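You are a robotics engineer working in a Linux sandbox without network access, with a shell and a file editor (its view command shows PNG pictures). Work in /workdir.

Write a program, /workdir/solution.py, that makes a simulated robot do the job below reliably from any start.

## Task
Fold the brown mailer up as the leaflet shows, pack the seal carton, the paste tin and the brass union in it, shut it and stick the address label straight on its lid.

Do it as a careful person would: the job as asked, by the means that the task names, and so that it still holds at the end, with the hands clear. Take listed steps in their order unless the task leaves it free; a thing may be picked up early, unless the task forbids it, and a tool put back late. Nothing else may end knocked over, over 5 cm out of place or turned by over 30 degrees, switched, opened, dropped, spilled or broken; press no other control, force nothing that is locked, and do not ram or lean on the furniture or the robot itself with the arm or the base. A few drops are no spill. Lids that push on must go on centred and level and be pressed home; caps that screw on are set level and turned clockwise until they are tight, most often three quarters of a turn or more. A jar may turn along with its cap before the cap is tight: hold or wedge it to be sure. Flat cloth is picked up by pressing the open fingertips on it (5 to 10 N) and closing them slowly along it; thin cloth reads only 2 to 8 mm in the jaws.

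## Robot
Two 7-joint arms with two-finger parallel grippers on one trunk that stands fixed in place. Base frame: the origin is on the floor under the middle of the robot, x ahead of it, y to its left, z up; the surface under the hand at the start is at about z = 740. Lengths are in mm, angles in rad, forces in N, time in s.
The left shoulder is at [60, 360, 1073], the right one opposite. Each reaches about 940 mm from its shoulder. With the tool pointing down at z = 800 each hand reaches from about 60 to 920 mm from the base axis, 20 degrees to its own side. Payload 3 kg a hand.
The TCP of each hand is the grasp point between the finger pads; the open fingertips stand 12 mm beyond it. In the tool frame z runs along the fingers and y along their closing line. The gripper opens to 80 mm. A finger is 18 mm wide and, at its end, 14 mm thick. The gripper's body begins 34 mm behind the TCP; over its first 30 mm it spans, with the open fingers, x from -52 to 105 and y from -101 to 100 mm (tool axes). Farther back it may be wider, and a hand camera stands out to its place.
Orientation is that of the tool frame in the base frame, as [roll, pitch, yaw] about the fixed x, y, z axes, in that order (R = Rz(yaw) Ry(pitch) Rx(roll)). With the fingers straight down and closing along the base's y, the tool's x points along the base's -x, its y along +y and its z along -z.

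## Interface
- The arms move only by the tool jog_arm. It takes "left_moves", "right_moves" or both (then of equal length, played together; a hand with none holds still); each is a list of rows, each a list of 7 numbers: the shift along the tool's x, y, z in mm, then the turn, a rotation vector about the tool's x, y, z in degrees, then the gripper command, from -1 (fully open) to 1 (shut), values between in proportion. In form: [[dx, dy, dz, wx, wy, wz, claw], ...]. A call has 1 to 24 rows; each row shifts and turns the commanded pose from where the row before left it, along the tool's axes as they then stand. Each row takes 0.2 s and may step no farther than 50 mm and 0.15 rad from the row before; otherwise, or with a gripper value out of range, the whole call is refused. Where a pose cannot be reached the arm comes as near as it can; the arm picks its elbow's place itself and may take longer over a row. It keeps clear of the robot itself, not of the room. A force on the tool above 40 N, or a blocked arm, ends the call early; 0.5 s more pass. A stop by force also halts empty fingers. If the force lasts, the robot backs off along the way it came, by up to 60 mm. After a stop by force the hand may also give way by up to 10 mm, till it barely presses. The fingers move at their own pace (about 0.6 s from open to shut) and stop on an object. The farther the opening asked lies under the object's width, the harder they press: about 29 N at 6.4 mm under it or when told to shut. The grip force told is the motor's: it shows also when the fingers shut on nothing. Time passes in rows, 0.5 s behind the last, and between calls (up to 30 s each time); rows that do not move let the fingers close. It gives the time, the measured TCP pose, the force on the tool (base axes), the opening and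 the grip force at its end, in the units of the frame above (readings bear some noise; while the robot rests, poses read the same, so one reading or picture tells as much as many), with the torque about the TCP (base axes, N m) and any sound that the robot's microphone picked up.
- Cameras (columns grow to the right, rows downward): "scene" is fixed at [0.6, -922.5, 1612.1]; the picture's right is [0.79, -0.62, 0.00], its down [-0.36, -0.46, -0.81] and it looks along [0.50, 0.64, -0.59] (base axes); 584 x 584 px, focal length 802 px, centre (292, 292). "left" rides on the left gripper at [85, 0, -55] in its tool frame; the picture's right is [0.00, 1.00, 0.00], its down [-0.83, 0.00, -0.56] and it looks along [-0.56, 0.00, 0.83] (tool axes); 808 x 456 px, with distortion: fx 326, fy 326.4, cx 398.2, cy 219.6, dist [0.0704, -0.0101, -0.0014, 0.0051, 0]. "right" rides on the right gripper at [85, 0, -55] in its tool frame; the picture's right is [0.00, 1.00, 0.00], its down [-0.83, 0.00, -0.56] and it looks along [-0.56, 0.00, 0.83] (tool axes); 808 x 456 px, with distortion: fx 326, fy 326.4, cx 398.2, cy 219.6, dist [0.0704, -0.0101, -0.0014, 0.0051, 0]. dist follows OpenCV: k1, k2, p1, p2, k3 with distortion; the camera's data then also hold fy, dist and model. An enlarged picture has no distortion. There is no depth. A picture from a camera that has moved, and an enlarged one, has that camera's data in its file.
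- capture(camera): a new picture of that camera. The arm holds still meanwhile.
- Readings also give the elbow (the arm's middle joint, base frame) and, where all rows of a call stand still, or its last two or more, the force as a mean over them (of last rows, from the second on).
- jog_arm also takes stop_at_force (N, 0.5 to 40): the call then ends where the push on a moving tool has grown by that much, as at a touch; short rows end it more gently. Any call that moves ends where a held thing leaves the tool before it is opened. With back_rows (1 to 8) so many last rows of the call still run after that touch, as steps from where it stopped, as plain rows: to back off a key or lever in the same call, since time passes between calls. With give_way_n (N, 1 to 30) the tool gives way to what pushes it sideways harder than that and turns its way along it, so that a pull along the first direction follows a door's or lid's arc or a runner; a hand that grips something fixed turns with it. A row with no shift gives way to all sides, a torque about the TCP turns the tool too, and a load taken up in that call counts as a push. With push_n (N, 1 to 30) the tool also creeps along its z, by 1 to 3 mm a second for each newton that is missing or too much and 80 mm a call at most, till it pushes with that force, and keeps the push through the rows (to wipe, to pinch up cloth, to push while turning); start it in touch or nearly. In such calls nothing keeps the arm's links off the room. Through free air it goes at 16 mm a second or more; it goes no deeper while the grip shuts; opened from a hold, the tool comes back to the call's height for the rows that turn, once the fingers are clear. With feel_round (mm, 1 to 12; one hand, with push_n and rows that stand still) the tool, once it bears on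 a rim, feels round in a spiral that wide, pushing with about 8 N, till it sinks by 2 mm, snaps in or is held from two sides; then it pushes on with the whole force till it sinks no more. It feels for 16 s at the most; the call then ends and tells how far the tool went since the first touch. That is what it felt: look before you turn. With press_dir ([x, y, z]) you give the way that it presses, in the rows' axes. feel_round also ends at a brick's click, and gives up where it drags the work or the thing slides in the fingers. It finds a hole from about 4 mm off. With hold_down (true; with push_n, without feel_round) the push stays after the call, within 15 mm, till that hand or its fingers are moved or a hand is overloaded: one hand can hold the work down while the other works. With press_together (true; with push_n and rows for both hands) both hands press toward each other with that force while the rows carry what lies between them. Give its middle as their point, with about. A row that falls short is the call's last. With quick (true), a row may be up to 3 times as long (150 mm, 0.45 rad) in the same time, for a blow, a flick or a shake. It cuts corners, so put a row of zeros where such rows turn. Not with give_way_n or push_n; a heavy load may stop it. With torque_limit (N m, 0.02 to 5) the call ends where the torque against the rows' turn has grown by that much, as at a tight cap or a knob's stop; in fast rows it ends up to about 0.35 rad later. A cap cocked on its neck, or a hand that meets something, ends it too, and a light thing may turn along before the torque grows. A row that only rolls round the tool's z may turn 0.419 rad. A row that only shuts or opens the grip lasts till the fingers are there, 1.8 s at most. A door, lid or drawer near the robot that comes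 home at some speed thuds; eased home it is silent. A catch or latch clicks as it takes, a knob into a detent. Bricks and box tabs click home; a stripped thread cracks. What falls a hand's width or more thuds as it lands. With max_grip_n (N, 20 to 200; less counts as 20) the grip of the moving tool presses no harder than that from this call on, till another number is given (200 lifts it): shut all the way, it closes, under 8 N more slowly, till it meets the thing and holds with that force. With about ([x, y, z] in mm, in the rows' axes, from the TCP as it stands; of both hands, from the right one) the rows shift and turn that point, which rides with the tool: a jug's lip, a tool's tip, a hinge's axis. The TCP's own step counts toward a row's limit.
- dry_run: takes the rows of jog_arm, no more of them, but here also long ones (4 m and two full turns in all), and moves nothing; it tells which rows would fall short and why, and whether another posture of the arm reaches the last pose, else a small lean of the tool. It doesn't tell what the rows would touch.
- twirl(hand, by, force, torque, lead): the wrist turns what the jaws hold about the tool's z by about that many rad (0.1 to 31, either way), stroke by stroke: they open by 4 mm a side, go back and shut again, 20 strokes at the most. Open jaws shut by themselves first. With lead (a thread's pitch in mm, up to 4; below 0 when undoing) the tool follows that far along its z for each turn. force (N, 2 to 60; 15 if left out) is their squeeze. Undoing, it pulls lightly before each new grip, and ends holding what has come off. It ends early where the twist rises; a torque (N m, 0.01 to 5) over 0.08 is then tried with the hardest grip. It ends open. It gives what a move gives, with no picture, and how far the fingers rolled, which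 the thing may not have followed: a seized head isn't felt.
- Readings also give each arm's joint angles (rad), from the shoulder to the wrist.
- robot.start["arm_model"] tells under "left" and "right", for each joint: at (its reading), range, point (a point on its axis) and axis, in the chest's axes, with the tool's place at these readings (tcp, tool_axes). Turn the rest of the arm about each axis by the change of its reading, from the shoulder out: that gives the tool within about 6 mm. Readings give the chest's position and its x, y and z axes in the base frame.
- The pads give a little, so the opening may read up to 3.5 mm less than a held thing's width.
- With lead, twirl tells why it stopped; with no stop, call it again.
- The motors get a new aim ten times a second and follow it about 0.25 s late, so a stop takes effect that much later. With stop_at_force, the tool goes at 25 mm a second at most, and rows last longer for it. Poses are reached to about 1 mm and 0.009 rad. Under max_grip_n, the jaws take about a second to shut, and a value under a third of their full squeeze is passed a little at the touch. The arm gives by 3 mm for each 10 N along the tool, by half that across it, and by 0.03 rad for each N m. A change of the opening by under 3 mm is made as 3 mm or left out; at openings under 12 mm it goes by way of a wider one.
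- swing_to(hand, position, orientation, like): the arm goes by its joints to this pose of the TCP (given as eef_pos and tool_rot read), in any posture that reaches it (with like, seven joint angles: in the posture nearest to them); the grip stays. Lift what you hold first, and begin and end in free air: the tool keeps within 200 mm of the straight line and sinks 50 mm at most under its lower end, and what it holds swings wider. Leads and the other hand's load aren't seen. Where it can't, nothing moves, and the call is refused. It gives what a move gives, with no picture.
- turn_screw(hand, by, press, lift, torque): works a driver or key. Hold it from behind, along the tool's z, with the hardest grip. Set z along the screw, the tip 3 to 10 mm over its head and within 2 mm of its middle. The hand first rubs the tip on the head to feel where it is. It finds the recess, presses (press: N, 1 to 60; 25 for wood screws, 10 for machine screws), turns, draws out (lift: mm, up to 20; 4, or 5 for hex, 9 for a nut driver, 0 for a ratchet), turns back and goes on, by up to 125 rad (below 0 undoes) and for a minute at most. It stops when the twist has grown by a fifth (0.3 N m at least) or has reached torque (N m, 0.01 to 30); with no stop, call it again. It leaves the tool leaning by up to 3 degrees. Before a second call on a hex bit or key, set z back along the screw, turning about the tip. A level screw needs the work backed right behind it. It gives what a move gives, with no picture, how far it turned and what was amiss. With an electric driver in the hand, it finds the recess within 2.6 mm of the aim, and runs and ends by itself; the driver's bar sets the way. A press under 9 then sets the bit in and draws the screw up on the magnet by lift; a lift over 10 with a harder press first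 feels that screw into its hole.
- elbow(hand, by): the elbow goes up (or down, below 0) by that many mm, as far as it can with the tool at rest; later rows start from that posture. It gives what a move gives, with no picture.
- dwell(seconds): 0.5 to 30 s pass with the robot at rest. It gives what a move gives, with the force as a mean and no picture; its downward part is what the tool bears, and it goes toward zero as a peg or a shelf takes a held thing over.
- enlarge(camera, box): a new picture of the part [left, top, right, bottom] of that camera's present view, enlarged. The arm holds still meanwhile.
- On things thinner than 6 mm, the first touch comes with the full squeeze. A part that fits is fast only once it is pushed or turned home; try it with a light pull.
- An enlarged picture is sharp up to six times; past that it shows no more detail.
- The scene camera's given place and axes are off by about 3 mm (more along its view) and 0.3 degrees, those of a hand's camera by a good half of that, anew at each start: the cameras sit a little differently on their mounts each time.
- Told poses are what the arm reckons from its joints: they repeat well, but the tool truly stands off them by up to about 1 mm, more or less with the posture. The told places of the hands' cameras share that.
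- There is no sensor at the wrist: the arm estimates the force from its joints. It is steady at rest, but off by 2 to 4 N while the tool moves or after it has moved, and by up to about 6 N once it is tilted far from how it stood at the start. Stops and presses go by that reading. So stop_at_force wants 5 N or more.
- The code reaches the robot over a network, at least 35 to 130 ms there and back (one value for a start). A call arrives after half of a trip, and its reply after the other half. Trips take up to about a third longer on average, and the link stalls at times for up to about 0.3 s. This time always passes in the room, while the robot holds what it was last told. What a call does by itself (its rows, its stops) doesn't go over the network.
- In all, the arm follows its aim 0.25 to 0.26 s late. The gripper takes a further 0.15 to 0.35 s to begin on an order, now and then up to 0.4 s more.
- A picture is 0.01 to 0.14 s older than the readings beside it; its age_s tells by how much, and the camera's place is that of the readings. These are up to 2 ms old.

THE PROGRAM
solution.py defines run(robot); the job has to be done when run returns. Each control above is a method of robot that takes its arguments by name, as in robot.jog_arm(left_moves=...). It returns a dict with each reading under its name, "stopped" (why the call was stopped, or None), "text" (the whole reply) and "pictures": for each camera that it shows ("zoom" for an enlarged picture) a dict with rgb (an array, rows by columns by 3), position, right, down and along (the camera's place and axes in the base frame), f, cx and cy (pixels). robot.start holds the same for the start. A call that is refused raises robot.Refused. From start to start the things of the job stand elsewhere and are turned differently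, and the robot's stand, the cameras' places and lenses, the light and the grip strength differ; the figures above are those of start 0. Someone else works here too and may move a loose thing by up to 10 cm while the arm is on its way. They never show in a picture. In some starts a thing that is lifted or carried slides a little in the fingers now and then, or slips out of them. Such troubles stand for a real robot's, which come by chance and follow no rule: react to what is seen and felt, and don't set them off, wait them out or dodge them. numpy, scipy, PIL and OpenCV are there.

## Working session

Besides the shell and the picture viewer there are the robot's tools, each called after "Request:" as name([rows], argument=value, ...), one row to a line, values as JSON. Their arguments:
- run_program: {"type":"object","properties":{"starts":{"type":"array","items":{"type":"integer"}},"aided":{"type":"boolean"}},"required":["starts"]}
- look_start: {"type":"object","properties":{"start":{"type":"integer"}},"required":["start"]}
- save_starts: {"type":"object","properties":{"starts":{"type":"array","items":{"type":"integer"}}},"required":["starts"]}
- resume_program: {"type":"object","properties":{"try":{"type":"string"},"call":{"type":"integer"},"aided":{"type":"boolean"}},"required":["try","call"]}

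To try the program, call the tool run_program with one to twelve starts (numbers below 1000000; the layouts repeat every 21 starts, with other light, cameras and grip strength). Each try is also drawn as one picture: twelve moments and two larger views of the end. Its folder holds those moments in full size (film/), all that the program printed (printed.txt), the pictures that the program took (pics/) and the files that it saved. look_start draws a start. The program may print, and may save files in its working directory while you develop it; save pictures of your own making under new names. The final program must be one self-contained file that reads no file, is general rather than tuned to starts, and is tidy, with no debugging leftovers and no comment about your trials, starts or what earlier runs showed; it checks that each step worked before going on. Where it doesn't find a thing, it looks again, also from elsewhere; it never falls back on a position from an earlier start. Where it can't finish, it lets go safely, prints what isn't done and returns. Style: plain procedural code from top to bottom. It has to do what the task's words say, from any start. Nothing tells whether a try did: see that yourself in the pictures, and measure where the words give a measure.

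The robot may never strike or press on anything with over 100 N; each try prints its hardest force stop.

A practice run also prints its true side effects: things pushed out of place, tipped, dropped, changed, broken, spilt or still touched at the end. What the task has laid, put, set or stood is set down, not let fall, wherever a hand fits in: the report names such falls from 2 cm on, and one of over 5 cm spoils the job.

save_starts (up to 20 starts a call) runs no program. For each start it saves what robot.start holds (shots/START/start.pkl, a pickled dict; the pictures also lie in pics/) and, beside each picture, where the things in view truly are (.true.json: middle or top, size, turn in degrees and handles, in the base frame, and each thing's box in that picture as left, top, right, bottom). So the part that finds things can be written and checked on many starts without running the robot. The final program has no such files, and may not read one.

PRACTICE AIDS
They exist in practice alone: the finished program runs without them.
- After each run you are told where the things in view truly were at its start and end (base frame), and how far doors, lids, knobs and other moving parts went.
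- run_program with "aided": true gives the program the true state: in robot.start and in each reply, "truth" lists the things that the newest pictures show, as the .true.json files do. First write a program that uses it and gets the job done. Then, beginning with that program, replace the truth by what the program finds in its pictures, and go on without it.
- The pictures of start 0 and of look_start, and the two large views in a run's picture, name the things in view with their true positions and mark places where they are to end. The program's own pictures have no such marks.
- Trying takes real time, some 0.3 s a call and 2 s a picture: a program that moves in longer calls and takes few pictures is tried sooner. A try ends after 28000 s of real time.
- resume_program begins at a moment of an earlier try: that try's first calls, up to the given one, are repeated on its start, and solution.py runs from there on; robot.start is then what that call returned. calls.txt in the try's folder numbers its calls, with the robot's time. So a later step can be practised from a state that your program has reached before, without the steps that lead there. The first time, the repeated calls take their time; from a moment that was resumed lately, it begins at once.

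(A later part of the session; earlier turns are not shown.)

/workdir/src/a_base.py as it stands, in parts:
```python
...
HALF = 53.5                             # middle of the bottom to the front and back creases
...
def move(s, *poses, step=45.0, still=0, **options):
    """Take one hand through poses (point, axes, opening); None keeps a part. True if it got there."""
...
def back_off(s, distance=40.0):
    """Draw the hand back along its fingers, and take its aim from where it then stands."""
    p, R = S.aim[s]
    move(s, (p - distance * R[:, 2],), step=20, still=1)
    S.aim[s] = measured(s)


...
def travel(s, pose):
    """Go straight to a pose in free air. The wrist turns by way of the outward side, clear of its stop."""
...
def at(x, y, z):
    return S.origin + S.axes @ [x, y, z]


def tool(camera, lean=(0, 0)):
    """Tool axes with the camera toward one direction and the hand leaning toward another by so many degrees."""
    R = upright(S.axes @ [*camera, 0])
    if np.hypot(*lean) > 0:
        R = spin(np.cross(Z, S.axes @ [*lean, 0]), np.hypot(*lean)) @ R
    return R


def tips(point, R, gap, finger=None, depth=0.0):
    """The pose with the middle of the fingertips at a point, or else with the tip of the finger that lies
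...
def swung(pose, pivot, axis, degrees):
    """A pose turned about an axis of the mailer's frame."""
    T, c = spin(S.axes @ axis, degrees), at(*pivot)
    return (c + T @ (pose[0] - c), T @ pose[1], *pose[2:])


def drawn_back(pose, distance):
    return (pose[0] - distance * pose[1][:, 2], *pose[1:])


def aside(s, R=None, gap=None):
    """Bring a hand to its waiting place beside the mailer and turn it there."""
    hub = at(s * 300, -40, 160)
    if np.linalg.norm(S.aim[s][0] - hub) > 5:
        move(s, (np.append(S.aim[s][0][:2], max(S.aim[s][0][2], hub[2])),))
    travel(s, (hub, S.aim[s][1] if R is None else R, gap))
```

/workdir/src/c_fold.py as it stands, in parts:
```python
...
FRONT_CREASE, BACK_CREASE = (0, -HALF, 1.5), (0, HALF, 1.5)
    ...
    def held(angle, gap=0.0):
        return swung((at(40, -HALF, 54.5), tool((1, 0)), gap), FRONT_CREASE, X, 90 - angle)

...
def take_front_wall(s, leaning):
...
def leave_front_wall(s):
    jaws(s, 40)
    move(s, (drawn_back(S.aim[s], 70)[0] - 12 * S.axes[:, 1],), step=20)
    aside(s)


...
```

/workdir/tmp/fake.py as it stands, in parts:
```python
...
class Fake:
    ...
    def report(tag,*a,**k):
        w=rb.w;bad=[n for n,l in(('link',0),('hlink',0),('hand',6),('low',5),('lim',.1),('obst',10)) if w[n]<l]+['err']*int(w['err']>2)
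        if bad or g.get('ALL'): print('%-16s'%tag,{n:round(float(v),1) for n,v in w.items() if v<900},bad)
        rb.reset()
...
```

```bash
cd /workdir; cat src/a_base.py
```

```text
from types import SimpleNamespace

import cv2
import numpy as np
from scipy.spatial.transform import Rotation as Rot

# Sides are +1 (right) and -1 (left). The mailer's frame has its origin on the table under the middle of
# the bottom panel, x along the long side to the right, y toward the lid and z up.
HAND = {1: "right", -1: "left"}
TIP, THICK, WIDE = 12.3, 14.3, 18.0     # fingertip beyond the TCP, its thickness and its width
NARROW, OPEN = 6.0, 78.0                # jaw openings for pushing with both fingers or with one
HALF = 53.5                             # middle of the bottom to the front and back creases
Z = np.array([0.0, 0.0, 1.0])

S = SimpleNamespace(robot=None, read={}, aim={}, gap={}, loaded=set(), table=740.0,
                    origin=np.zeros(3), axes=np.eye(3))


class Failed(Exception):
    """A step could not be brought to its end."""


def spin(axis, degrees):
    axis = np.asarray(axis, float)
    return Rot.from_rotvec(np.radians(degrees) * axis / np.linalg.norm(axis)).as_matrix()


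def unit(degrees):
    return np.array([np.cos(np.radians(degrees)), np.sin(np.radians(degrees))])


def heading(v):
    return float(np.degrees(np.arctan2(v[1], v[0])))


def wrap(degrees, period=360.0):
    return (degrees + period / 2) % period - period / 2


# ---------------------------------------------------------------- moving the arms

def note(reply):
    S.read.update({k: v for k, v in reply.items() if k != "pictures"})
    return reply


def measured(s):
    h = HAND[s]
    return np.array(S.read[h + "_eef_pos"], float), Rot.from_euler("xyz", S.read[h + "_tool_rot"]).as_matrix()


def force(s):
    return np.array(S.read[HAND[s] + "_wrist_force"], float)


def opening(s):
    return S.read[HAND[s] + "_opening"]


def claw(gap):
    return float(np.clip(1 - gap / 40, -1, 1))


def move(s, *poses, step=45.0, still=0, **options):
    """Take one hand through poses (point, axes, opening); None keeps a part. True if it got there."""
    p, R = S.aim[s]
    rows = []
    for pose in poses:
        q, Q, gap = (tuple(pose) + (None, None))[:3]
        q = p if q is None else np.asarray(q, float)
        Q = R if Q is None else Q
        S.gap[s] = S.gap[s] if gap is None else gap
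        w = Rot.from_matrix(R.T @ Q).as_rotvec()
        n = max(1, int(np.ceil(max(np.linalg.norm(q - p) / step, np.linalg.norm(w) / 0.14))))
        for _ in range(n):
            rows.append([*map(float, R.T @ (q - p) / n), *map(float, np.degrees(w) / n), claw(S.gap[s])])
            R = R @ Rot.from_rotvec(w / n).as_matrix()
        p, R = q, Q
    rows += [[0.0] * 6 + [claw(S.gap[s])]] * still
    for i in range(0, len(rows), 24):
        reply = note(S.robot.jog_arm(**{HAND[s] + "_moves": rows[i:i + 24]}, **options))
        if reply["stopped"] or "out of reach" in reply["text"]:
            debug_stop(s, reply, p)
            for side in (HAND if reply["stopped"] else [s]):
                S.aim[side] = measured(side)
            return False
    S.aim[s] = p, R
    return True


def jaws(s, gap):
    return move(s, (None, None, gap), still=3)


def wait(seconds):
    note(S.robot.dwell(seconds=seconds))


def press(s, newtons, hold=False):
    """Creep along the fingers till they push with this force; with hold the push stays on."""
    for _ in range(3):
        if move(s, still=6, push_n=newtons, **({"hold_down": True} if hold else {})):
            return True
    return False


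def back_off(s, distance=40.0):
    """Draw the hand back along its fingers, and take its aim from where it then stands."""
    p, R = S.aim[s]
    move(s, (p - distance * R[:, 2],), step=20, still=1)
    S.aim[s] = measured(s)


def upright(camera):
    """Fingers straight down, with the hand's camera toward this direction of the base frame."""
    x = np.array([camera[0], camera[1], 0.0]) / np.hypot(camera[0], camera[1])
    return np.column_stack([x, np.cross(-Z, x), -Z])


def tilt_of(R):
    axis = np.cross(-Z, R[:, 2])
    return axis / max(np.linalg.norm(axis), 1e-9) * np.arccos(np.clip(-R[2, 2], -1, 1))


def travel(s, pose):
    """Go straight to a pose in free air. The wrist turns by way of the outward side, clear of its stop."""
    (p, R), (q, Q) = S.aim[s], pose[:2]
    tilts = [tilt_of(A) for A in (R, Q)]
    turns = [(s * (heading(Rot.from_rotvec(-t).apply(A[:, 0])) - 180) + 75) % 360 - 75
             for t, A in zip(tilts, (R, Q))]
    n = int(abs(turns[1] - turns[0]) // 30) + 1
    way = [(p + (q - p) * u, Rot.from_rotvec(tilts[0] + (tilts[1] - tilts[0]) * u).as_matrix()
            @ upright(unit(180 + s * (turns[0] + (turns[1] - turns[0]) * u))), *pose[2:])
           for u in np.arange(1, n + 1) / n]
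    return move(s, *way)


# ---------------------------------------------------------------- poses in the mailer's frame

def place_mailer(x, y, yaw):
    S.origin, S.axes = np.array([x, y, S.table]), spin(Z, yaw)


def at(x, y, z):
    return S.origin + S.axes @ [x, y, z]


def tool(camera, lean=(0, 0)):
    """Tool axes with the camera toward one direction and the hand leaning toward another by so many degrees."""
    R = upright(S.axes @ [*camera, 0])
    if np.hypot(*lean) > 0:
        R = spin(np.cross(Z, S.axes @ [*lean, 0]), np.hypot(*lean)) @ R
    return R


def tips(point, R, gap, finger=None, depth=0.0):
    """The pose with the middle of the fingertips at a point, or else with the tip of the finger that lies
    toward a given direction there, at some depth behind its pad."""
    p = at(*point) - TIP * R[:, 2]
    if finger is not None:
        p = p - R[:, 1] * np.sign(R[:, 1] @ S.axes @ [*finger, 0]) * (gap / 2 + depth)
    return p, R, gap


def swung(pose, pivot, axis, degrees):
    """A pose turned about an axis of the mailer's frame."""
    T, c = spin(S.axes @ axis, degrees), at(*pivot)
    return (c + T @ (pose[0] - c), T @ pose[1], *pose[2:])


def drawn_back(pose, distance):
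    return (pose[0] - distance * pose[1][:, 2], *pose[1:])


def aside(s, R=None, gap=None):
    """Bring a hand to its waiting place beside the mailer and turn it there."""
    hub = at(s * 300, -40, 160)
    if np.linalg.norm(S.aim[s][0] - hub) > 5:
        move(s, (np.append(S.aim[s][0][:2], max(S.aim[s][0][2], hub[2])),))
    travel(s, (hub, S.aim[s][1] if R is None else R, gap))
```

```bash
cd /workdir; cat src/c_fold.py src/y_debug.py src/z_run.py
```

```text
# ---------------------------------------------------------------- folding

X = np.array([1.0, 0.0, 0.0])
Y = np.array([0.0, 1.0, 0.0])
FRONT_CREASE, BACK_CREASE = (0, -HALF, 1.5), (0, HALF, 1.5)


def fold_front():
    """Take the overhanging front wall by its faces, start the back crease with it, then stand it up."""
    def held(angle, gap=0.0):
        return swung((at(40, -HALF, 54.5), tool((1, 0)), gap), FRONT_CREASE, X, 90 - angle)

    stay = tips((-50, 72, 8), tool((0, 1), (0, 15)), 40)
    travel(-1, drawn_back(stay, 120))
    move(-1, drawn_back(stay, 12))
    move(-1, stay, step=6)
    press(-1, 12, hold=True)
    report("held")
    fork = (at(40, -HALF - 50, 1.5), held(20)[1], 30)
    travel(1, drawn_back(held(90, 30), 130))
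    move(1, drawn_back(held(55, 30), 100), drawn_back(fork, 60))
    move(1, fork, step=10)
    move(1, held(20, 14), step=6, still=1)
    jaws(1, 0)
    report("fork")
    move(1, *[swung(held(20), BACK_CREASE, X, -a) for a in range(5, 56, 5)])
    wait(3)
    report("base up")
    move(1, *[swung(held(20), BACK_CREASE, X, -a) for a in range(50, 24, -5)])
    back_off(-1, 130)
    move(1, *[swung(held(20), BACK_CREASE, X, -a) for a in range(20, -1, -5)])
    report("base down")
    move(1, *[held(a) for a in range(27, 119, 7)])
    wait(5)
    report("front up")
    move(1, *[held(a) for a in range(112, 69, -7)])
    jaws(1, 40)
    back_off(1, 90)
    report("front rest")


def fold_back():
    """Push the lid over toward the front till the back wall is folded far enough to stand by itself."""
    def behind(radius, angle, gap=OPEN, lean=10):
        y, z = np.array([HALF, 1.5]) + radius * unit(angle) + 1.5 * unit(angle - 90)
        return tips((-20, y, z), tool((-1, 0), (0, lean)), gap, (0, -1), THICK)

    stay = tips((180, 0, 9), tool((1, 0), (20, 0)), 70)
    travel(1, drawn_back(stay, 120))
    move(1, drawn_back(stay, 12))
    move(1, stay, step=6)
    press(1, 14, hold=True)
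    start = behind(222, 10, NARROW, 0)
    travel(-1, (start[0] + 130 * Z, *start[1:]))
    move(-1, start)
    report("behind")
    move(-1, *[behind(205, a, NARROW, 0) for a in (14, 20, 26, 32, 40)], step=12)
    report("40")
    move(-1, *[behind(200, a, NARROW, 0) for a in (48, 56, 64, 72, 80)], step=15)
    over = [(197, 90), (195, 100), (195, 110), (195, 120), (195, 128), (190, 135), (150, 138), (100, 139), (52, 139)]
    move(-1, *[behind(r, a, gap) for (r, a), gap in zip(over, (20, 35, 50, 65) + (OPEN,) * 5)], step=15)
    report("139")
    move(-1, behind(47, 152), step=2)
    wait(10)
    report("overfold")
    move(-1, behind(52, 139), step=4)
    move(-1, *[behind(*o) for o in over[::-1]], behind(195, 80), behind(200, 70), step=15)
    back_off(-1, 70)
    back_off(1, 100)
    report("back rest")


def wall_hold(s, gap=0.0):
    """The pose in which a hand holds the upright front wall, leaning away from the other hand."""
    return at(s * 52, -HALF, 44), tool((s, 0), (s * 25, 0)), gap


def take_front_wall(s, leaning):
    grip = swung(wall_hold(s, 60), FRONT_CREASE, X, leaning)
    aside(s, grip[1], 60)
    high = drawn_back(grip, 70)
    move(s, (high[0] - 25 * S.axes[:, 1],), (drawn_back(grip, 30)[0] - 8 * S.axes[:, 1],))
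    move(s, grip, step=12)
    jaws(s, 0)
    move(s, wall_hold(s), step=4)
    move(s, (wall_hold(s)[0] - 2 * Z,), step=1.5)
    report("wall taken")


def leave_front_wall(s):
    jaws(s, 40)
    move(s, (drawn_back(S.aim[s], 70)[0] - 12 * S.axes[:, 1],), step=20)
    aside(s)


def around(hinge, radius, angle):
    """Where the middle of a fingertip stands when it pushes a flap to this angle: outward, and off its wall."""
    normal = unit(angle - 90)
    return np.array([hinge, 0]) + radius * unit(angle) + normal * (1.5 + np.abs(normal) @ [THICK / 2, WIDE / 2])


def fold_front_ear(s):
    def pushing(angle):
        x, off = around(90, 33, angle)
        return tips((s * x, off - HALF, 31), tool((0, -1)), OPEN, (-s, 0), THICK / 2)

    aside(s, tool((0, -1)), OPEN)
    move(s, drawn_back(pushing(-25), 70), pushing(-25))
    move(s, *[pushing(a) for a in range(-10, 161, 10)], step=8)
    wait(8)
    report("front ear")
    move(s, *[pushing(a) for a in range(150, 59, -15)], step=10)
    back_off(s, 70)
    report("front ear rest")


def fold_back_ear(s):
    """The wing above the ear bars the way round, so the ear is first pulled forward from the side."""
    def pulling(x, off):
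        return tips((s * x, HALF - off, 14), tool((s, 0), (s * 30, 0)), OPEN, (0, 1))

    def pushing(angle):
        x, off = around(90, 33, angle)
        wall = np.interp(angle, [90, 160], [86, 66])
        y, z = np.array([HALF, 1.5]) + 24 * unit(180 - wall) * [-1, 1] + off * unit(90 + wall)
        return tips((s * x, y, z), tool((0, -1), (0, -25)), OPEN, (-s, 0), THICK / 2)

    aside(s, pulling(0, 0)[1], OPEN)
    move(s, drawn_back(pulling(170, -24), 70), pulling(170, -24))
    move(s, pulling(124, -24), pulling(124, 10), pulling(120, 25), pulling(113, 37), step=10)
    wait(3)
    report("pulled")
    move(s, pulling(124, 20), pulling(170, 15), step=15)
    back_off(s, 80)
    aside(s, pushing(0)[1], OPEN)
    outside = (pushing(35)[0] + s * 35 * S.axes[:, 0], *pushing(35)[1:])
    move(s, drawn_back(outside, 60), outside)
    report("pull rest")
    move(s, *[pushing(a) for a in range(40, 161, 10)], step=8)
    wait(8)
    report("back ear")
    move(s, *[pushing(a) for a in range(150, 59, -15)], step=10)
    back_off(s, 80)
    report("back ear rest")


def on_flap(outer, over, along):
    """A point on the outer face of the inner side wall, with the outer wall at one angle and the inner wall
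    turned over from it by another."""
    return (np.array([93.3, 1.5]) + 57.9 * unit(outer) + 6.9 * unit(outer + min(over, 90))
            + along * unit(outer + over) + 1.5 * unit(outer + over - 90))


def side_pose(s, point, gap, lean, finger, depth=0.0):
    return tips((s * point[0], -6, point[1]), tool((0, -1), (s * lean, 0)), gap, (s * finger, 0), depth)


def raise_side(s):
    """Tip the blank by the held front wall, get a finger under the side flap and fold it up."""
    aside(s, side_pose(s, (0, 0), OPEN, 30, 1)[1], OPEN)
    hold = wall_hold(-s)
    move(-s, swung((hold[0] + 16 * Z, *hold[1:]), (-s * 52, 0, 16), Y, -s * 5), step=6)
    report("tipped")
    move(s, side_pose(s, (280, 70), OPEN, 30, 1), side_pose(s, (280, 12), OPEN, 30, 1))
    move(s, side_pose(s, (205, 10), OPEN, 30, 1), step=15)
    move(-s, (hold[0] + 5 * Z, hold[1]), step=6)
    move(-s, (hold[0] - 3 * Z,), step=1.5)
    report("under")
    up = ((20, 0, OPEN, 30), (32, 6, OPEN, 30), (45, 14, 60, 30), (58, 24, 40, 25), (70, 36, 35, 20))
    way = [side_pose(s, on_flap(a, b, 42), gap, lean, 1) for a, b, gap, lean in up]
    move(s, *way, step=10)
    report("side up")
    move(s, *way[::-1][:4], side_pose(s, (245, 55), OPEN, 30, 1), step=15)
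    back_off(s, 80)
    report("side rest")


def stand_back_wall(s):
    def behind(y, z):
        return tips((s * 55, y, z), tool((0, -1)), OPEN, (-s, 0), THICK / 2)

    aside(s, tool((0, -1)), OPEN)
    move(s, (at(s * 280, -20, 250),), behind(165, 240), behind(165, 180))
    move(s, behind(100, 188), behind(47, 192), step=10)
    report("erect")
    move(s, behind(75, 192), step=10)
    move(s, behind(75, 240), (at(s * 280, -20, 250),))


def close_side(s):
    """Roll the side flap over the ears, squeeze its tabs to their slots and press them home."""
    def inner(point, gap, lean):
        return side_pose(s, point, gap, lean, -1, THICK)

    aside(s, inner((0, 0), 55, 22)[1], 55)
    move(s, inner((235, 110), 55, 22), inner((235, 40), 55, 22))
    move(s, *[inner(on_flap(a, b, 57) - [0, 14], 55, 22) for a, b in ((30, 0), (45, 5), (60, 8), (75, 10), (88, 12))],
         *[inner(on_flap(90, b, 46), 55, 22) for b in (30, 50, 65)], step=10)
    report("over")
    for over, lean, outside in ((78, 25, 102), (90, 25, 97), (100, 22, 95.5), (110, 19, 95.5), (120, 16, 95.5),
                                (135, 9, 95.5), (150, 0, 95.5)):
        point = on_flap(90, over, 37)
        move(s, side_pose(s, point, (outside - point[0]) / unit(lean)[0], lean, -1), step=6, still=1)
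    report("150")
    move(s, side_pose(s, (96, 24), 26, -8, 1), step=6, still=2)
    move(s, (side_pose(s, (95, 24), 16, -8, 1)[0], None, 0), step=6, still=4)
    report("squeeze")
    move(s, (side_pose(s, (95, 22), 10, 0, 1)[0], tool((0, -1)), 0), step=2, still=2)
    report("squeeze 2")
    jaws(s, 30)
    back_off(s, 70)
    top = tips((s * 88, -6, 70), tool((0, -1)), NARROW, (s, 0), THICK / 2)
    move(s, drawn_back(top, 25), still=3)
    move(s, top, step=8)
    for newtons in (10, 20):
        press(s, newtons)
        report("top")
    wait(2)
    back_off(s, 80)
    report("side done")


np.set_printoptions(precision=1, suppress=True, linewidth=200)
D = SimpleNamespace(truth={}, fresh={})
_note = note
def note(reply):
    if reply.get("truth"):
        D.fresh = {t["name"]: t for t in reply["truth"]}; D.truth.update(D.fresh)
    for l in reply.get("text", "").split("\n"):
        if l.startswith("heard"): print("   ", l)
    return _note(reply)
def debug_stop(s, reply, p):
    known = ('time', 'left_', 'right_', 'chest', 'left joints', 'right joints', 'stop')
    print("  !!", HAND[s], "t=%.0f" % reply["time"], (reply["stopped"] or "")[:90], "err", S.axes.T @ (measured(s)[0] - p),
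          [l[55:170] for l in reply["text"].split("\n") if not l.startswith(known)], np.array(S.read[HAND[s] + "_joint angles"]))
    D.n = getattr(D, "n", 0) + 1
    if D.n > 4: raise Failed("too many stops")
def short(n): return n[13:].replace("right ", "R").replace("left ", "L").replace(" wall", "").replace("front", "f").replace("back", "b").replace(" ear", "E").replace("lid wing", "wing").replace("wall ", "")
def report(tag, cams=("left", "right")):
    seen = {}
    for c in cams:
        note(S.robot.capture(camera=c)); seen.update(D.fresh)
    m = D.truth["brown mailer"]
    print("%-14s t=%.0f" % (tag, S.read["time"]), " ".join("%s=%.0f" % (short(n), t["now"]) for n, t in sorted(seen.items()) if "now" in t and abs(t["now"]) > 1.5),
          "| d", (S.axes.T @ (np.array(m["centre"]) - S.origin)).round(), m["yaw"], m["tilt"], "L", (S.axes.T @ force(-1)).round(), "R", (S.axes.T @ force(1)).round(), "o %.0f %.0f" % (opening(-1), opening(1)), "q3 %.1f %.1f" % (S.read["left_joint angles"][2], S.read["right_joint angles"][2]))
PIV = {'back wall': (0, 53.5), 'front wall': (0, -53.5), 'left outer wall': (-93.3, 0), 'right outer wall': (93.3, 0)}
def true_pose():
    T = {}
    for c in ("scene", "left", "right"):
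        note(S.robot.capture(camera=c)); T.update(D.fresh)
    a = [(0, 0)]; b = [D.truth['brown mailer']['centre'][:2]]
    for n, p in PIV.items():
        if 'brown mailer ' + n in T: a.append(p); b.append(T['brown mailer ' + n]['pivot'][:2])
    a = np.array(a, float); b = np.array(b, float); th = D.truth['brown mailer']['yaw']
    if len(a) > 2:
        A = a - a.mean(0); B = b - b.mean(0); th = np.degrees(np.arctan2((A[:, 0] * B[:, 1] - A[:, 1] * B[:, 0]).sum(), (A * B).sum()))
    place_mailer(*(b.mean(0) - spin(Z, th)[:2, :2] @ a.mean(0)), th)
    print("pose", S.origin[:2], round(th, 1))
def begin(robot):
    S.robot = robot; note(robot.start)
    for s in HAND:
        S.aim[s] = measured(s); S.gap[s] = 0 if S.read[HAND[s] + "_grasp_force"] > 15 else opening(s)
def run(robot):
    begin(robot); true_pose()
    travel(-1, (np.array([550, 400, 1000.]), upright([0, 1])))
    for _ in range(3):
        d = np.array([494, 40]) - S.origin[:2]
        if np.linalg.norm(d) < 6: break
        p = tips((0, 0, 8), tool((0, -1)), OPEN)
        travel(1, drawn_back(p, 120)); move(1, drawn_back(p, 12)); move(1, p, step=6); press(1, 10)
        move(1, (S.aim[1][0] + [*(1.2 * d), 0],), step=10, push_n=10); back_off(1, 150); true_pose()
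    aside(1, tool((1, 0)))
    fold_front(); true_pose()
    fold_back(); true_pose()
```

```bash
cd /workdir; cat tmp/arm.py tmp/fake.py tmp/t3.py; cat runs/034_start5/printed.txt | head -60; cat tmp/mont.py tmp/geo.py tmp/rect.py
```

```text
import sys;sys.path.insert(0,'/workdir/dev')
from lib0 import *
DH=[(0,333,0),(0,0,-90),(0,316,90),(82.5,0,90),(-82.5,384,-90),(0,0,90),(88,0,90)]
LO=np.array([-2.862,-1.728,-2.862,-3.037,-2.862,0.0175,-2.862]);HI=np.array([2.862,1.728,2.862,-0.105,2.862,3.717,2.862])
MI=np.diag([1.,-1,1])
def frames(q):
    T=np.eye(4);T[:3,3]=[60,-360,740];out=[]
    for (a,d,al),t in zip(DH,q):
        ca,sa,c,s=np.cos(np.radians(al)),np.sin(np.radians(al)),np.cos(t),np.sin(t)
        T=T@np.array([[c,-s,0,a],[s*ca,c*ca,-sa,-sa*d],[s*sa,c*sa,ca,ca*d],[0,0,0,1]]);out.append(T)
    E=np.eye(4);E[:3,:3]=Rz(135);E[2,3]=207
    return out+[T@E]
def std(j): return np.array([j[0],j[1],j[2],-j[3],j[4],np.pi-j[5],j[6]+np.pi/4])
Q0=std([0.1,0.1,0.07,2.1,0,0.9,0.15])
def ik(h,p,R,q=None,pull=0.05):
    if h=='left': p=MI@p;R=MI@R@MI
    if q is None:
        q=Q0.copy();az=np.arctan2(p[1]+360,p[0]-60);q[0]=az
        yw=(np.arctan2(R[1,0],R[0,0])-np.pi-az+2.1)%(2*np.pi)-2.1;q[6]=np.pi/4-yw
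    q=q.copy()
    for i in range(120):
        F=frames(q);T=F[-1];e=np.r_[(p-T[:3,3])/300,Rot.from_matrix(R@T[:3,:3].T).as_rotvec()]
        J=np.array([np.r_[np.cross(f[:3,2],T[:3,3]-f[:3,3])/300,f[:3,2]] for f in F[:7]]).T
        Ji=J.T@np.linalg.inv(J@J.T+1e-3*np.eye(6));d=Ji@e+(np.eye(7)-np.linalg.pinv(J)@J)@((Q0-q)*[1,1,1,1,1,1,0]*pull*(i<100))
        q=np.clip(q+d*min(1,0.3/max(1e-9,abs(d).max())),LO,HI)
        if i>30 and abs(d).max()<1e-3: break
    return q,np.linalg.norm(e[:3])*300+np.linalg.norm(e[3:])*57
SP={2:[(0,0,-100,60),(0,0,-60,55),(80,60,0,55),(80,20,0,55)],3:[(0,0,20,55),(0,0,60,55),(-80,95,0,60),(-80,60,0,55)],
4:[(0,55,0,60),(0,75,0,56),(0,0,-220,60),(0,50,-180,52),(10,80,-140,25),(10,85,-110,25),(10,90,-80,25),(10,95,-50,25),(-10,80,-140,25),(-10,85,-110,25),(-10,90,-80,25),(-10,95,-50,25)],
5:[(0,0,0,52),(44,0,0,48),(80,35,0,48),(88,-10,0,48)],6:[(0,0,70,46),(20,40,80,25),(40,20,80,25),(40,60,85,22),(60,40,85,22)]}
def spheres(h,q):
    F=frames(q);S_=np.array([np.r_[(F[k]@[*s[:3],1])[:3],s[3]] for k,v in SP.items() for s in v])
    if h=='left': S_[:,1]*=-1
    return S_
def boxes(op):
    o=op/2
    return [((-20,-102,-105),(20,102,-34)),((-53,-16,-80),(-32,16,-44)),((80,-14,-80),(108,14,-50)),((25,-6,-95),(85,6,-72)),
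            ((-9,o,-6),(9,o+14.3,12.3)),((-9,-o-14.3,-6),(9,-o,12.3)),((-10,o+7,-34),(10,o+25,-6)),((-10,-o-25,-34),(10,-o-7,-6))]
def hpts(p,R,op,step=8,which=None):
    P=[]
    for i,(a,b) in enumerate(boxes(op)):
        if which is not None and i not in which: continue
        g=np.stack(np.meshgrid(*[np.linspace(x,y,int((y-x)/step)+2) for x,y in zip(a,b)]),-1).reshape(-1,3)
        P.append(g[((g==a)|(g==b)).any(1)])
    return np.vstack(P)@R.T+p
def hdist(X,p,R,op,which=None):
    L=(X-p)@R;d=np.full(len(X),1e9)
    for i,(a,b) in enumerate(boxes(op)):
        if which is not None and i not in which: continue
        e=np.maximum(np.array(a)-L,L-np.array(b));d=np.minimum(d,np.linalg.norm(np.maximum(e,0),axis=1)+np.minimum(e.max(1),0))
    return d
def clear(L,Rr,qs=None):
    (ql,el),(qr,er)=ik('left',*L[:2],qs and qs[0]),ik('right',*Rr[:2],qs and qs[1])
    a,b=spheres('left',ql),spheres('right',qr)
    ll=(np.linalg.norm(a[:,None,:3]-b[None,:,:3],axis=2)-a[:,None,3]-b[None,:,3]).min()
    hl=min((hdist(a[:,:3],*Rr)-a[:,3]).min(),(hdist(b[:,:3],*L)-b[:,3]).min())
    hh=hdist(hpts(*L),*Rr).min()
    low=min((a[:,2]-a[:,3]).min(),(b[:,2]-b[:,3]).min(),hpts(*L,which=(0,1,2))[:,2].min(),hpts(*Rr,which=(0,1,2))[:,2].min())-740
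    lim=min(np.minimum(q-LO,HI-q).min() for q in(ql,qr))
    return dict(link=round(ll),handlink=round(hl),hand=round(hh),low=round(low),err=round(max(el,er),1),lim=round(lim,2))
if __name__=='__main__':
    d=pickle.load(open('/workdir/shots/5/start.pkl','rb'))
    for h in('left','right'):
        q=std(d[h+'_joint angles']);T=frames(q)[-1];print(T[:3,3],d[h+'_eef_pos'],np.round(T[:3,:3].ravel(),2),frames(q)[3][:3,3],d[h+'_elbow'])
    print('019 block',clear((np.array([418.7,137.4,892.]),toolR([0,1,0]),80),(np.array([561.6,62.6,793]),toolR([1,0,0],15),50)))
    print('96 spacing',clear((np.array([600,48,850.]),toolR([0,1,0]),80),(np.array([600,-48,850.]),toolR([0,-1,0]),50)))
"offline kinematic robot: integrates rows, tracks IK, logs worst clearances between report() tags"
import sys,pickle,numpy as np
sys.path.insert(0,'/workdir/tmp')
import arm
from arm import frames,Q0,LO,HI,MI,spheres,hpts,hdist,std
from scipy.spatial.transform import Rotation as Rot
def ik(h,p,R,q,n=6):
    if h=='left': p=MI@p;R=MI@R@MI
    q=q.copy()
    for i in range(n):
        F=frames(q);T=F[-1];e=np.r_[(p-T[:3,3])/300,Rot.from_matrix(R@T[:3,:3].T).as_rotvec()]
        Fa=np.array(F[:7]);J=np.r_[(np.cross(Fa[:,:3,2],T[:3,3]-Fa[:,:3,3])/300).T,Fa[:,:3,2].T]
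        Ji=J.T@np.linalg.inv(J@J.T+1e-3*np.eye(6));d=Ji@e+(np.eye(7)-np.linalg.pinv(J)@J)@((Q0-q)*[1,1,1,1,1,1,0]*0.08*(i<n-2))
        q=np.clip(q+d*min(1,0.3/max(1e-9,abs(d).max())),LO,HI)
    T=frames(q)[-1]
    return q,np.linalg.norm(p-T[:3,3])+Rot.from_matrix(R@T[:3,:3].T).magnitude()*57
class Fake:
    class Refused(Exception): pass
    def __init__(s,start=5,obst=None):
        d=pickle.load(open(f'/workdir/shots/{start}/start.pkl','rb'));s.start=d;s.obst=obst
        s.P={h:[np.array(d[h+'_eef_pos'],float),Rot.from_euler('xyz',d[h+'_tool_rot']).as_matrix(),80.] for h in('left','right')}
        s.q={h:std(d[h+'_joint angles']) for h in s.P};s.t=0;s.reset();s.calls=0;s.c={}
        for h in s.P: s.cache(h)
    def cache(s,h): s.c[h]=(spheres(h,s.q[h]),hpts(*s.P[h],step=20),hpts(*s.P[h],step=40,which=(0,1,2)))
    def reset(s): s.w=dict(link=999,hlink=999,hand=999,low=999,lim=9,err=0,obst=999)
    def reply(s):
        r=dict(stopped=None,text='',time=s.t);s.calls+=1
        for h,(p,R,o) in s.P.items():
            q=s.q[h];r.update({h+'_eef_pos':p.copy(),h+'_tool_rot':Rot.from_matrix(R).as_euler('xyz'),h+'_opening':max(o,3),h+'_wrist_force':[0,0,0],h+'_grasp_force':37 if o<1 else 0,h+'_joint angles':[q[0],q[1],q[2],-q[3],q[4],np.pi-q[5],q[6]-np.pi/4]})
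        return r
    def check(s,h,err):
        s.cache(h);(a,pa,_),(b,pb,_)=s.c['left'],s.c['right'];w=s.w;L,R=s.P['left'],s.P['right']
        w['link']=min(w['link'],(np.linalg.norm(a[:,None,:3]-b[None,:,:3],axis=2)-a[:,None,3]-b[None,:,3]).min())
        w['hlink']=min(w['hlink'],(hdist(a[:,:3],*R)-a[:,3]).min(),(hdist(b[:,:3],*L)-b[:,3]).min())
        if np.linalg.norm(L[0]-R[0])<300: w['hand']=min(w['hand'],hdist(pa,*R).min())
        sp,pp,pts=s.c[h];pts=pts[pts[:,0]>425];sp2=sp[sp[:,0]+sp[:,3]>425]
        w['low']=min([w['low']]+list(pts[:,2]-740)+list(sp2[:,2]-sp2[:,3]-740))
        w['lim']=min(w['lim'],np.minimum(s.q[h]-LO,HI-s.q[h]).min());w['err']=max(w['err'],err)
        if s.obst: w['obst']=min(w['obst'],s.obst(pp).min(),(s.obst(sp[:,:3])-sp[:,3]).min())
    def jog_arm(s,left_moves=None,right_moves=None,**k):
        for h,rows in(('left',left_moves),('right',right_moves)):
            for r in rows or []:
                assert np.linalg.norm(r[:3])<=50 and np.radians(np.linalg.norm(r[3:6]))<=.15
                P=s.P[h];P[0]=P[0]+P[1]@r[:3];P[1]=P[1]@Rot.from_rotvec(np.radians(r[3:6])).as_matrix();P[2]=40*(1-r[6])
                if any(r[:6]): s.q[h],e=ik(h,P[0],P[1],s.q[h]);s.check(h,e)
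                s.t+=.2
        s.t+=.6;return s.reply()
    def dwell(s,seconds): s.t+=seconds;return s.reply()
    def capture(s,camera): return s.reply()
def load(start=5,**k):
    import glob
    g={};src=''.join(open(f).read() for f in sorted(glob.glob('/workdir/src/[a-x]_*.py')));exec(src,g);rb=Fake(start,**k);S=g['S'];S.robot=rb;g['note'](rb.start)
    for s in(1,-1): S.aim[s]=g['measured'](s);S.gap[s]=80
    def report(tag,*a,**k):
        w=rb.w;bad=[n for n,l in(('link',0),('hlink',0),('hand',6),('low',5),('lim',.1),('obst',10)) if w[n]<l]+['err']*int(w['err']>2)
        if bad or g.get('ALL'): print('%-16s'%tag,{n:round(float(v),1) for n,v in w.items() if v<900},bad)
        rb.reset()
    g['report']=report;g['debug_stop']=lambda *a:None
    return g,rb
import sys;sys.path.insert(0,'tmp')
from fake import *
g,rb=load();globals().update(g);g['ALL']=len(sys.argv)>2
place_mailer(497,float(sys.argv[1]),-90)
print('034 block',arm.clear(tips((-50,72,3),tool((0,1),(0,15)),40),(at(61.6,-51.7,182.6),tool((1,0)),30)))
travel(-1,(np.array([550,400,1000.]),upright([0,1])));aside(1,tool((1,0)));g['report']('go')
fold_front();fold_back()
take_front_wall(1,20);fold_front_ear(-1);fold_back_ear(-1);take_front_wall(-1,0);leave_front_wall(1)
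fold_front_ear(1);fold_back_ear(1);raise_side(1);stand_back_wall(1);close_side(1)
take_front_wall(1,0);leave_front_wall(-1);raise_side(-1);close_side(-1)
print(rb.t,rb.calls)
pose [568.  37.] -88.2
pose [505.2  40.4] -88.2
pose [497.   40.6] -88.2
held           t=34  | d [-0.  0.  2.] -88.0 0 L [-1. -2. 13.] R [ 1. -1.  1.] o 40 80 q3 0.1 0.1
  !! right t=37  err [21.6  1.8 -1.9] ['an: row 6 (row 6: the arm would meet the other arm; short by 20.0 mm and 0.0 rad)'] [ 0.4  0.1  0.3  2.3 -0.1  0.7 -0.8]
  !! right t=38  err [ 20.9 107.3 159.6] ['an: row 1 (row 1: the arm would meet the other arm; short by 20.0 mm and 0.122 rad)'] [ 0.4  0.1  0.3  2.3 -0.1  0.7 -0.8]
  !! right t=39  err [ 20.9  50.7 179.2] ['an: row 1 (row 1: the arm would meet the other arm; short by 9.0 mm and 0.052 rad)'] [ 0.4  0.1  0.3  2.3 -0.1  0.7 -0.8]
  !! right t=40  err [ 20.1  50.7 160. ] ['an: row 1 (row 1: the arm would meet the other arm; short by 5.0 mm and 0.035 rad)'] [ 0.4  0.1  0.3  2.4 -0.1  0.7 -0.8]
fork           t=42  | d [-0.  0.  2.] -88.0 0 L [-2.  0. 12.] R [ 2. -1.  1.] o 40 0 q3 0.1 0.3
  !! right t=43  err [ 20.1 -31.2  39.4] ['an: row 1 (row 1: the arm would meet the other arm; short by 19.0 mm and 0.14 rad)'] [ 0.4  0.1  0.3  2.4 -0.1  0.7 -0.8]
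Traceback (most recent call last):
  File "solution.py", line 455, in run
    fold_front(); true_pose()
    ~~~~~~~~~~^^
  File "solution.py", line 208, in fold_front
    move(1, *[swung(held(20), BACK_CREASE, X, -a) for a in range(5, 56, 5)])
    ~~~~^^^^^^^^^^^^^^^^^^^^^^^^^^^^^^^^^^^^^^^^^^^^^^^^^^^^^^^^^^^^^^^^^^^^
  File "solution.py", line 83, in move
    debug_stop(s, reply, p)
    ~~~~~~~~~~^^^^^^^^^^^^^
  File "solution.py", line 419, in debug_stop
    if D.n > 4: raise Failed("too many stops")
                ^^^^^^^^^^^^^^^^^^^^^^^^^^^^^^
<run_path>.Failed: too many stops
import sys,cv2,numpy as np,glob,os
# usage: mont.py out cols width files...
out=sys.argv[1];cols=int(sys.argv[2]);w=int(sys.argv[3]);fs=sys.argv[4:]
ims=[]
for f in fs:
    i=cv2.imread(f);i=cv2.resize(i,(w,int(i.shape[0]*w/i.shape[1])),interpolation=cv2.INTER_AREA)
    cv2.putText(i,os.path.basename(f)[:-4],(3,14),0,0.5,(0,255,255),1);ims.append(i)
R=[]
for k in range(0,len(ims),cols):
    r=ims[k:k+cols];h=max(i.shape[0] for i in r)
    r=[np.vstack([i,np.zeros((h-i.shape[0],w,3),np.uint8)]) for i in r]+[np.zeros((h,w,3),np.uint8)]*(cols-len(r))
    R.append(np.hstack(r))
cv2.imwrite(out,np.vstack(R))
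import json,numpy as np,pickle,cv2
from collections import defaultdict
D=defaultdict(list)
def load(s):
    T={}
    for c in ['scene','left','right']:
        for t in json.load(open(f'shots/{s}/pics/000_{c}.true.json'))['things']: T.setdefault(t['name'],t)
    return T
if __name__=='__main__':
  for s in range(21):
    T=load(s)
    m=T['brown mailer']; c=np.array(m['centre']); a=np.radians(m['yaw'])
    R=np.array([[np.cos(a),np.sin(a),0],[-np.sin(a),np.cos(a),0],[0,0,1]])
    for n,t in T.items():
        if 'pivot' in t:
            h=R@(np.array(t['handles'][0])-c) if 'handles' in t else np.zeros(3)
            D[n].append(np.r_[R@(np.array(t['centre'])-c),R@(np.array(t['pivot'])-c),R@np.array(t['axis']),h])
    f=T.get('label feeder'); l=T['address label']
    if f:
        a=np.radians(f['yaw']);R=np.array([[np.cos(a),np.sin(a),0],[-np.sin(a),np.cos(a),0],[0,0,1]])
        print(s,'label in feeder',R@(np.array(l['centre'])-f['centre']))
  np.set_printoptions(precision=1,suppress=True,linewidth=200)
  for n in sorted(D): print(f'{n:36s}',len(D[n]),np.mean(D[n],0), np.std(D[n],0).max().round(1))
import sys,json,cv2,numpy as np
sys.path.insert(0,'dev')
from lib0 import *
def loadp(f):
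    P={k:(np.array(v) if isinstance(v,list) else v) for k,v in json.load(open(f[:-4]+'.json')).items()};P['rgb']=cv2.imread(f)[:,:,::-1];return P
def rect(P,c,M,box,s,z=743):
    xs=np.arange(box[0],box[2],1/s);ys=np.arange(box[3],box[1],-1/s)
    X,Y=np.meshgrid(xs,ys);W=np.c_[X.ravel(),Y.ravel(),0*X.ravel()]@M.T+[c[0],c[1],z]
    u=proj(P,W).astype(np.float32)-0.5
    return cv2.remap(np.ascontiguousarray(P['rgb']),u[:,0].reshape(X.shape),u[:,1].reshape(X.shape),cv2.INTER_CUBIC)
if __name__=='__main__':
    c=np.array([544,76,740.]);M=Rz(-105.4)
    out=[]
    for f,box in(('009',(0,-120,230,280)),('011',(0,-120,230,280))):
        P=loadp(f'runs/004_start3/pics/{f}_right.png')
        im=rect(P,c,M,box,3)[:,:,::-1].copy()
        for x in range(0,230,50):
            for y in range(-100,280,50):
                cv2.drawMarker(im,(int((x-box[0])*3),int((box[3]-y)*3)),(255,0,0),0,8)
        out.append(im)
    cv2.imwrite('tmp/a.png',np.hstack(out))
```

View /workdir/start0/pics/000_scene.png

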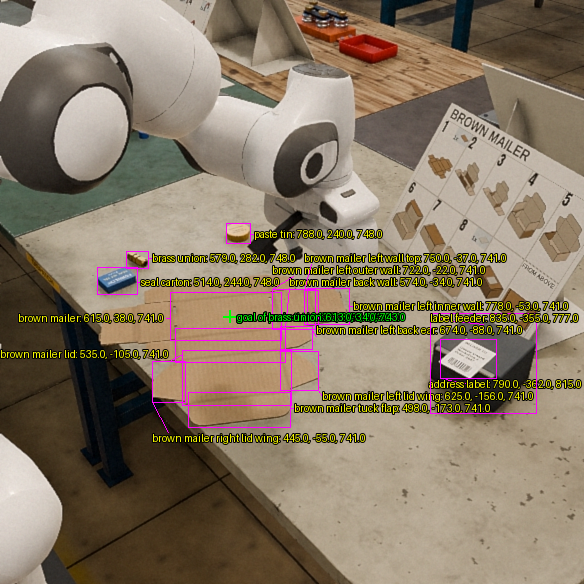

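```bash
cd /workdir; sed -i "s/(('link',0),('hlink',0)/(('link',-10),('hlink',14)/" tmp/fake.py
python3 - <<'E'
import re
s=open('src/c_fold.py').read()
s=s.replace('return swung((at(40, -HALF, 54.5), tool((1, 0)), gap), FRONT_CREASE, X, 90 - angle)','return swung((at(62, -HALF, 54.5), tool((1, 0)), gap), FRONT_CREASE, X, 90 - angle)')
s=s.replace('stay = tips((-50, 72, 8), tool((0, 1), (0, 15)), 40)','stay = tips((-66, 74, 8), tool((0, 1), (-14, 12)), 14)')
s=s.replace('''    fork = (at(40, -HALF - 50, 1.5), held(20)[1], 30)
    travel(1, drawn_back(held(90, 30), 130))
    move(1, drawn_back(held(55, 30), 100), drawn_back(fork, 60))
''','''    fork = (at(62, -HALF - 50, 1.5), held(20)[1], 30)
    aside(1, tool((1, 0)), 30)
    move(1, (at(220, -150, 110), held(50)[1]), drawn_back(fork, 60))
''')
s=s.replace('''    back_off(-1, 130)
    move(1, *[swung''','''    back_off(-1, 110)
    aside(-1)
    move(1, *[swung''')
s=s.replace('''    back_off(1, 90)
    report("front rest")''','''    back_off(1, 90)
    aside(1)
    report("front rest")''')
s=s.replace('''    back_off(-1, 70)
    back_off(1, 100)
    report("back rest")''','''    back_off(-1, 70)
    move(-1, (at(-200, 100, 270),))
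    aside(-1)
    back_off(1, 100)
    report("back rest")''')
open('src/c_fold.py','w').write(s)
s=open('tmp/t3.py').read()
s=s.replace("take_front_wall(-1,0);leave_front_wall(1)","leave_front_wall(1);take_front_wall(-1,0)").replace("take_front_wall(1,0);leave_front_wall(-1)","leave_front_wall(-1);take_front_wall(1,0)")
s=re.sub(r"print\('034.*\n","",s)
open('tmp/t3.py','w').write(s)
E
python3 tmp/t3.py 40 all
```

```text
go               {'link': 296.3, 'hlink': 298.7, 'low': 194.0, 'lim': 0.3, 'err': 0.0} []
held             {'link': 257.5, 'hlink': 255.7, 'low': 23.3, 'lim': 0.6, 'err': 0.0} []
fork             {'link': 195.9, 'hlink': 148.3, 'hand': 160.7, 'low': 182.1, 'lim': 0.0, 'err': 57.1} ['lim', 'err']
base up          {'link': 33.8, 'hlink': 35.8, 'hand': 65.3, 'low': 143.5, 'lim': 0.2, 'err': 0.0} []
base down        {'link': 37.6, 'hlink': 46.5, 'hand': 71.2, 'low': 40.7, 'lim': 0.1, 'err': 0.0} []
front up         {'link': 152.0, 'hlink': 143.9, 'low': 30.4, 'lim': 0.1, 'err': 0.0} []
front rest       {'link': 151.4, 'hlink': 142.6, 'low': 44.0, 'lim': 0.1, 'err': 0.0} []
behind           {'link': 148.0, 'hlink': 186.3, 'low': 30.6, 'lim': 0.2, 'err': 0.0} []
40               {'link': 136.7, 'hlink': 183.6, 'low': 90.4, 'lim': 0.6, 'err': 0.0} []
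139              {'link': 53.1, 'hlink': 75.2, 'hand': 121.5, 'low': 55.4, 'lim': 0.8, 'err': 0.0} []
overfold         {'link': 52.7, 'hlink': 131.2, 'hand': 124.4, 'low': 43.5, 'lim': 1.0, 'err': 0.0} []
back rest        {'link': 52.7, 'hlink': 75.2, 'hand': 121.5, 'low': 46.3, 'lim': 0.4, 'err': 0.0} []
wall taken       {'link': 170.7, 'hlink': 232.6, 'low': 41.7, 'lim': 0.2, 'err': 0.0} []
front ear        {'link': 38.0, 'hlink': 60.3, 'hand': 31.1, 'low': 77.3, 'lim': 0.3, 'err': 0.0} []
front ear rest   {'link': 39.5, 'hlink': 71.9, 'hand': 35.6, 'low': 77.3, 'lim': 0.4, 'err': 0.0} []
pulled           {'link': 73.4, 'hlink': 59.2, 'hand': 104.0, 'low': 14.0, 'lim': 0.3, 'err': 0.0} []
pull rest        {'link': 55.9, 'hlink': 124.1, 'hand': 124.4, 'low': 14.0, 'lim': 0.1, 'err': 0.0} []
back ear         {'link': 9.7, 'hlink': 70.2, 'hand': 37.2, 'low': 48.7, 'lim': 0.2, 'err': 0.0} []
back ear rest    {'link': 17.3, 'hlink': 77.1, 'hand': 38.9, 'low': 49.7, 'lim': 0.2, 'err': 0.0} []
wall taken       {'link': 40.4, 'hlink': 95.4, 'hand': 92.1, 'low': 41.7, 'lim': 0.3, 'err': 0.0} []
front ear        {'link': 51.1, 'hlink': 55.8, 'hand': 29.9, 'low': 77.3, 'lim': 0.3, 'err': 0.0} []
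front ear rest   {'link': 56.6, 'hlink': 59.7, 'hand': 34.6, 'low': 77.3, 'lim': 0.5, 'err': 0.0} []
pulled           {'link': 51.7, 'hlink': 44.0, 'hand': 104.2, 'low': 14.0, 'lim': 0.4, 'err': 0.0} []
pull rest        {'link': 58.7, 'hlink': 116.2, 'hand': 124.4, 'low': 14.0, 'lim': 0.1, 'err': 0.0} []
back ear         {'link': 49.2, 'hlink': 76.9, 'hand': 37.2, 'low': 48.7, 'lim': 0.3, 'err': 0.0} []
back ear rest    {'link': 53.6, 'hlink': 66.1, 'hand': 38.6, 'low': 49.7, 'lim': 0.3, 'err': 0.0} []
tipped           {'link': 97.4, 'hlink': 45.4, 'hand': 98.6, 'low': 43.5, 'lim': 0.3, 'err': 0.1} []
under            {'link': 133.5, 'hlink': 151.5, 'hand': 129.5, 'low': 18.6, 'lim': 0.4, 'err': 0.0} []
side up          {'link': 37.7, 'hlink': 29.0, 'hand': 67.9, 'low': 27.5, 'lim': 0.5, 'err': 0.0} []
side rest        {'link': 44.9, 'hlink': 39.6, 'hand': 77.2, 'low': 63.6, 'lim': 0.5, 'err': 0.0} []
erect            {'link': 64.2, 'hlink': 52.5, 'hand': 120.1, 'low': 138.4, 'lim': 0.3, 'err': 0.0} []
over             {'link': 19.2, 'hlink': 49.7, 'hand': 48.4, 'low': 29.1, 'lim': 0.3, 'err': 0.0} []
150              {'link': 9.2, 'hlink': 48.8, 'hand': 11.6, 'low': 48.7, 'lim': 0.7, 'err': 0.0} []
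squeeze          {'link': 6.8, 'hlink': 43.7, 'hand': 11.5, 'low': 53.8, 'lim': 0.8, 'err': 0.0} []
squeeze 2        {'link': 20.8, 'hlink': 49.9, 'hand': 11.5, 'low': 59.2, 'lim': 0.8, 'err': 0.0} []
top              {'link': 19.6, 'hlink': 26.0, 'hand': 13.0, 'low': 85.8, 'lim': 0.7, 'err': 0.0} []
top              {'lim': 9.0, 'err': 0.0} []
side done        {'link': 21.5, 'hlink': -4.2, 'hand': 17.8, 'low': 136.3, 'lim': 0.8, 'err': 0.0} ['hlink']
wall taken       {'link': 37.4, 'hlink': 9.7, 'hand': 36.6, 'low': 41.7, 'lim': 0.3, 'err': 0.0} ['hlink']
tipped           {'link': 252.6, 'hlink': 230.1, 'low': 43.5, 'lim': 0.4, 'err': 0.0} []
under            {'link': 168.6, 'hlink': 176.2, 'hand': 129.5, 'low': 18.6, 'lim': 0.4, 'err': 0.0} []
side up          {'link': 89.0, 'hlink': 73.9, 'hand': 67.9, 'low': 27.5, 'lim': 0.5, 'err': 0.0} []
side rest        {'link': 102.0, 'hlink': 85.8, 'hand': 77.2, 'low': 63.6, 'lim': 0.5, 'err': 0.0} []
over             {'link': 80.4, 'hlink': 75.7, 'hand': 47.8, 'low': 29.1, 'lim': 0.4, 'err': 0.0} []
150              {'link': 33.7, 'hlink': 48.8, 'hand': 12.3, 'low': 48.7, 'lim': 0.6, 'err': 0.0} []
squeeze          {'link': 33.9, 'hlink': 43.7, 'hand': 11.5, 'low': 53.8, 'lim': 0.7, 'err': 0.0} []
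squeeze 2        {'link': 47.6, 'hlink': 49.9, 'hand': 12.0, 'low': 59.2, 'lim': 0.6, 'err': 0.0} []
top              {'link': 49.9, 'hlink': 43.7, 'hand': 12.2, 'low': 85.8, 'lim': 0.6, 'err': 0.0} []
top              {'lim': 9.0, 'err': 0.0} []
side done        {'link': 53.6, 'hlink': 43.7, 'hand': 17.0, 'low': 136.3, 'lim': 0.6, 'err': 0.0} []
377.19999999999385 185
```

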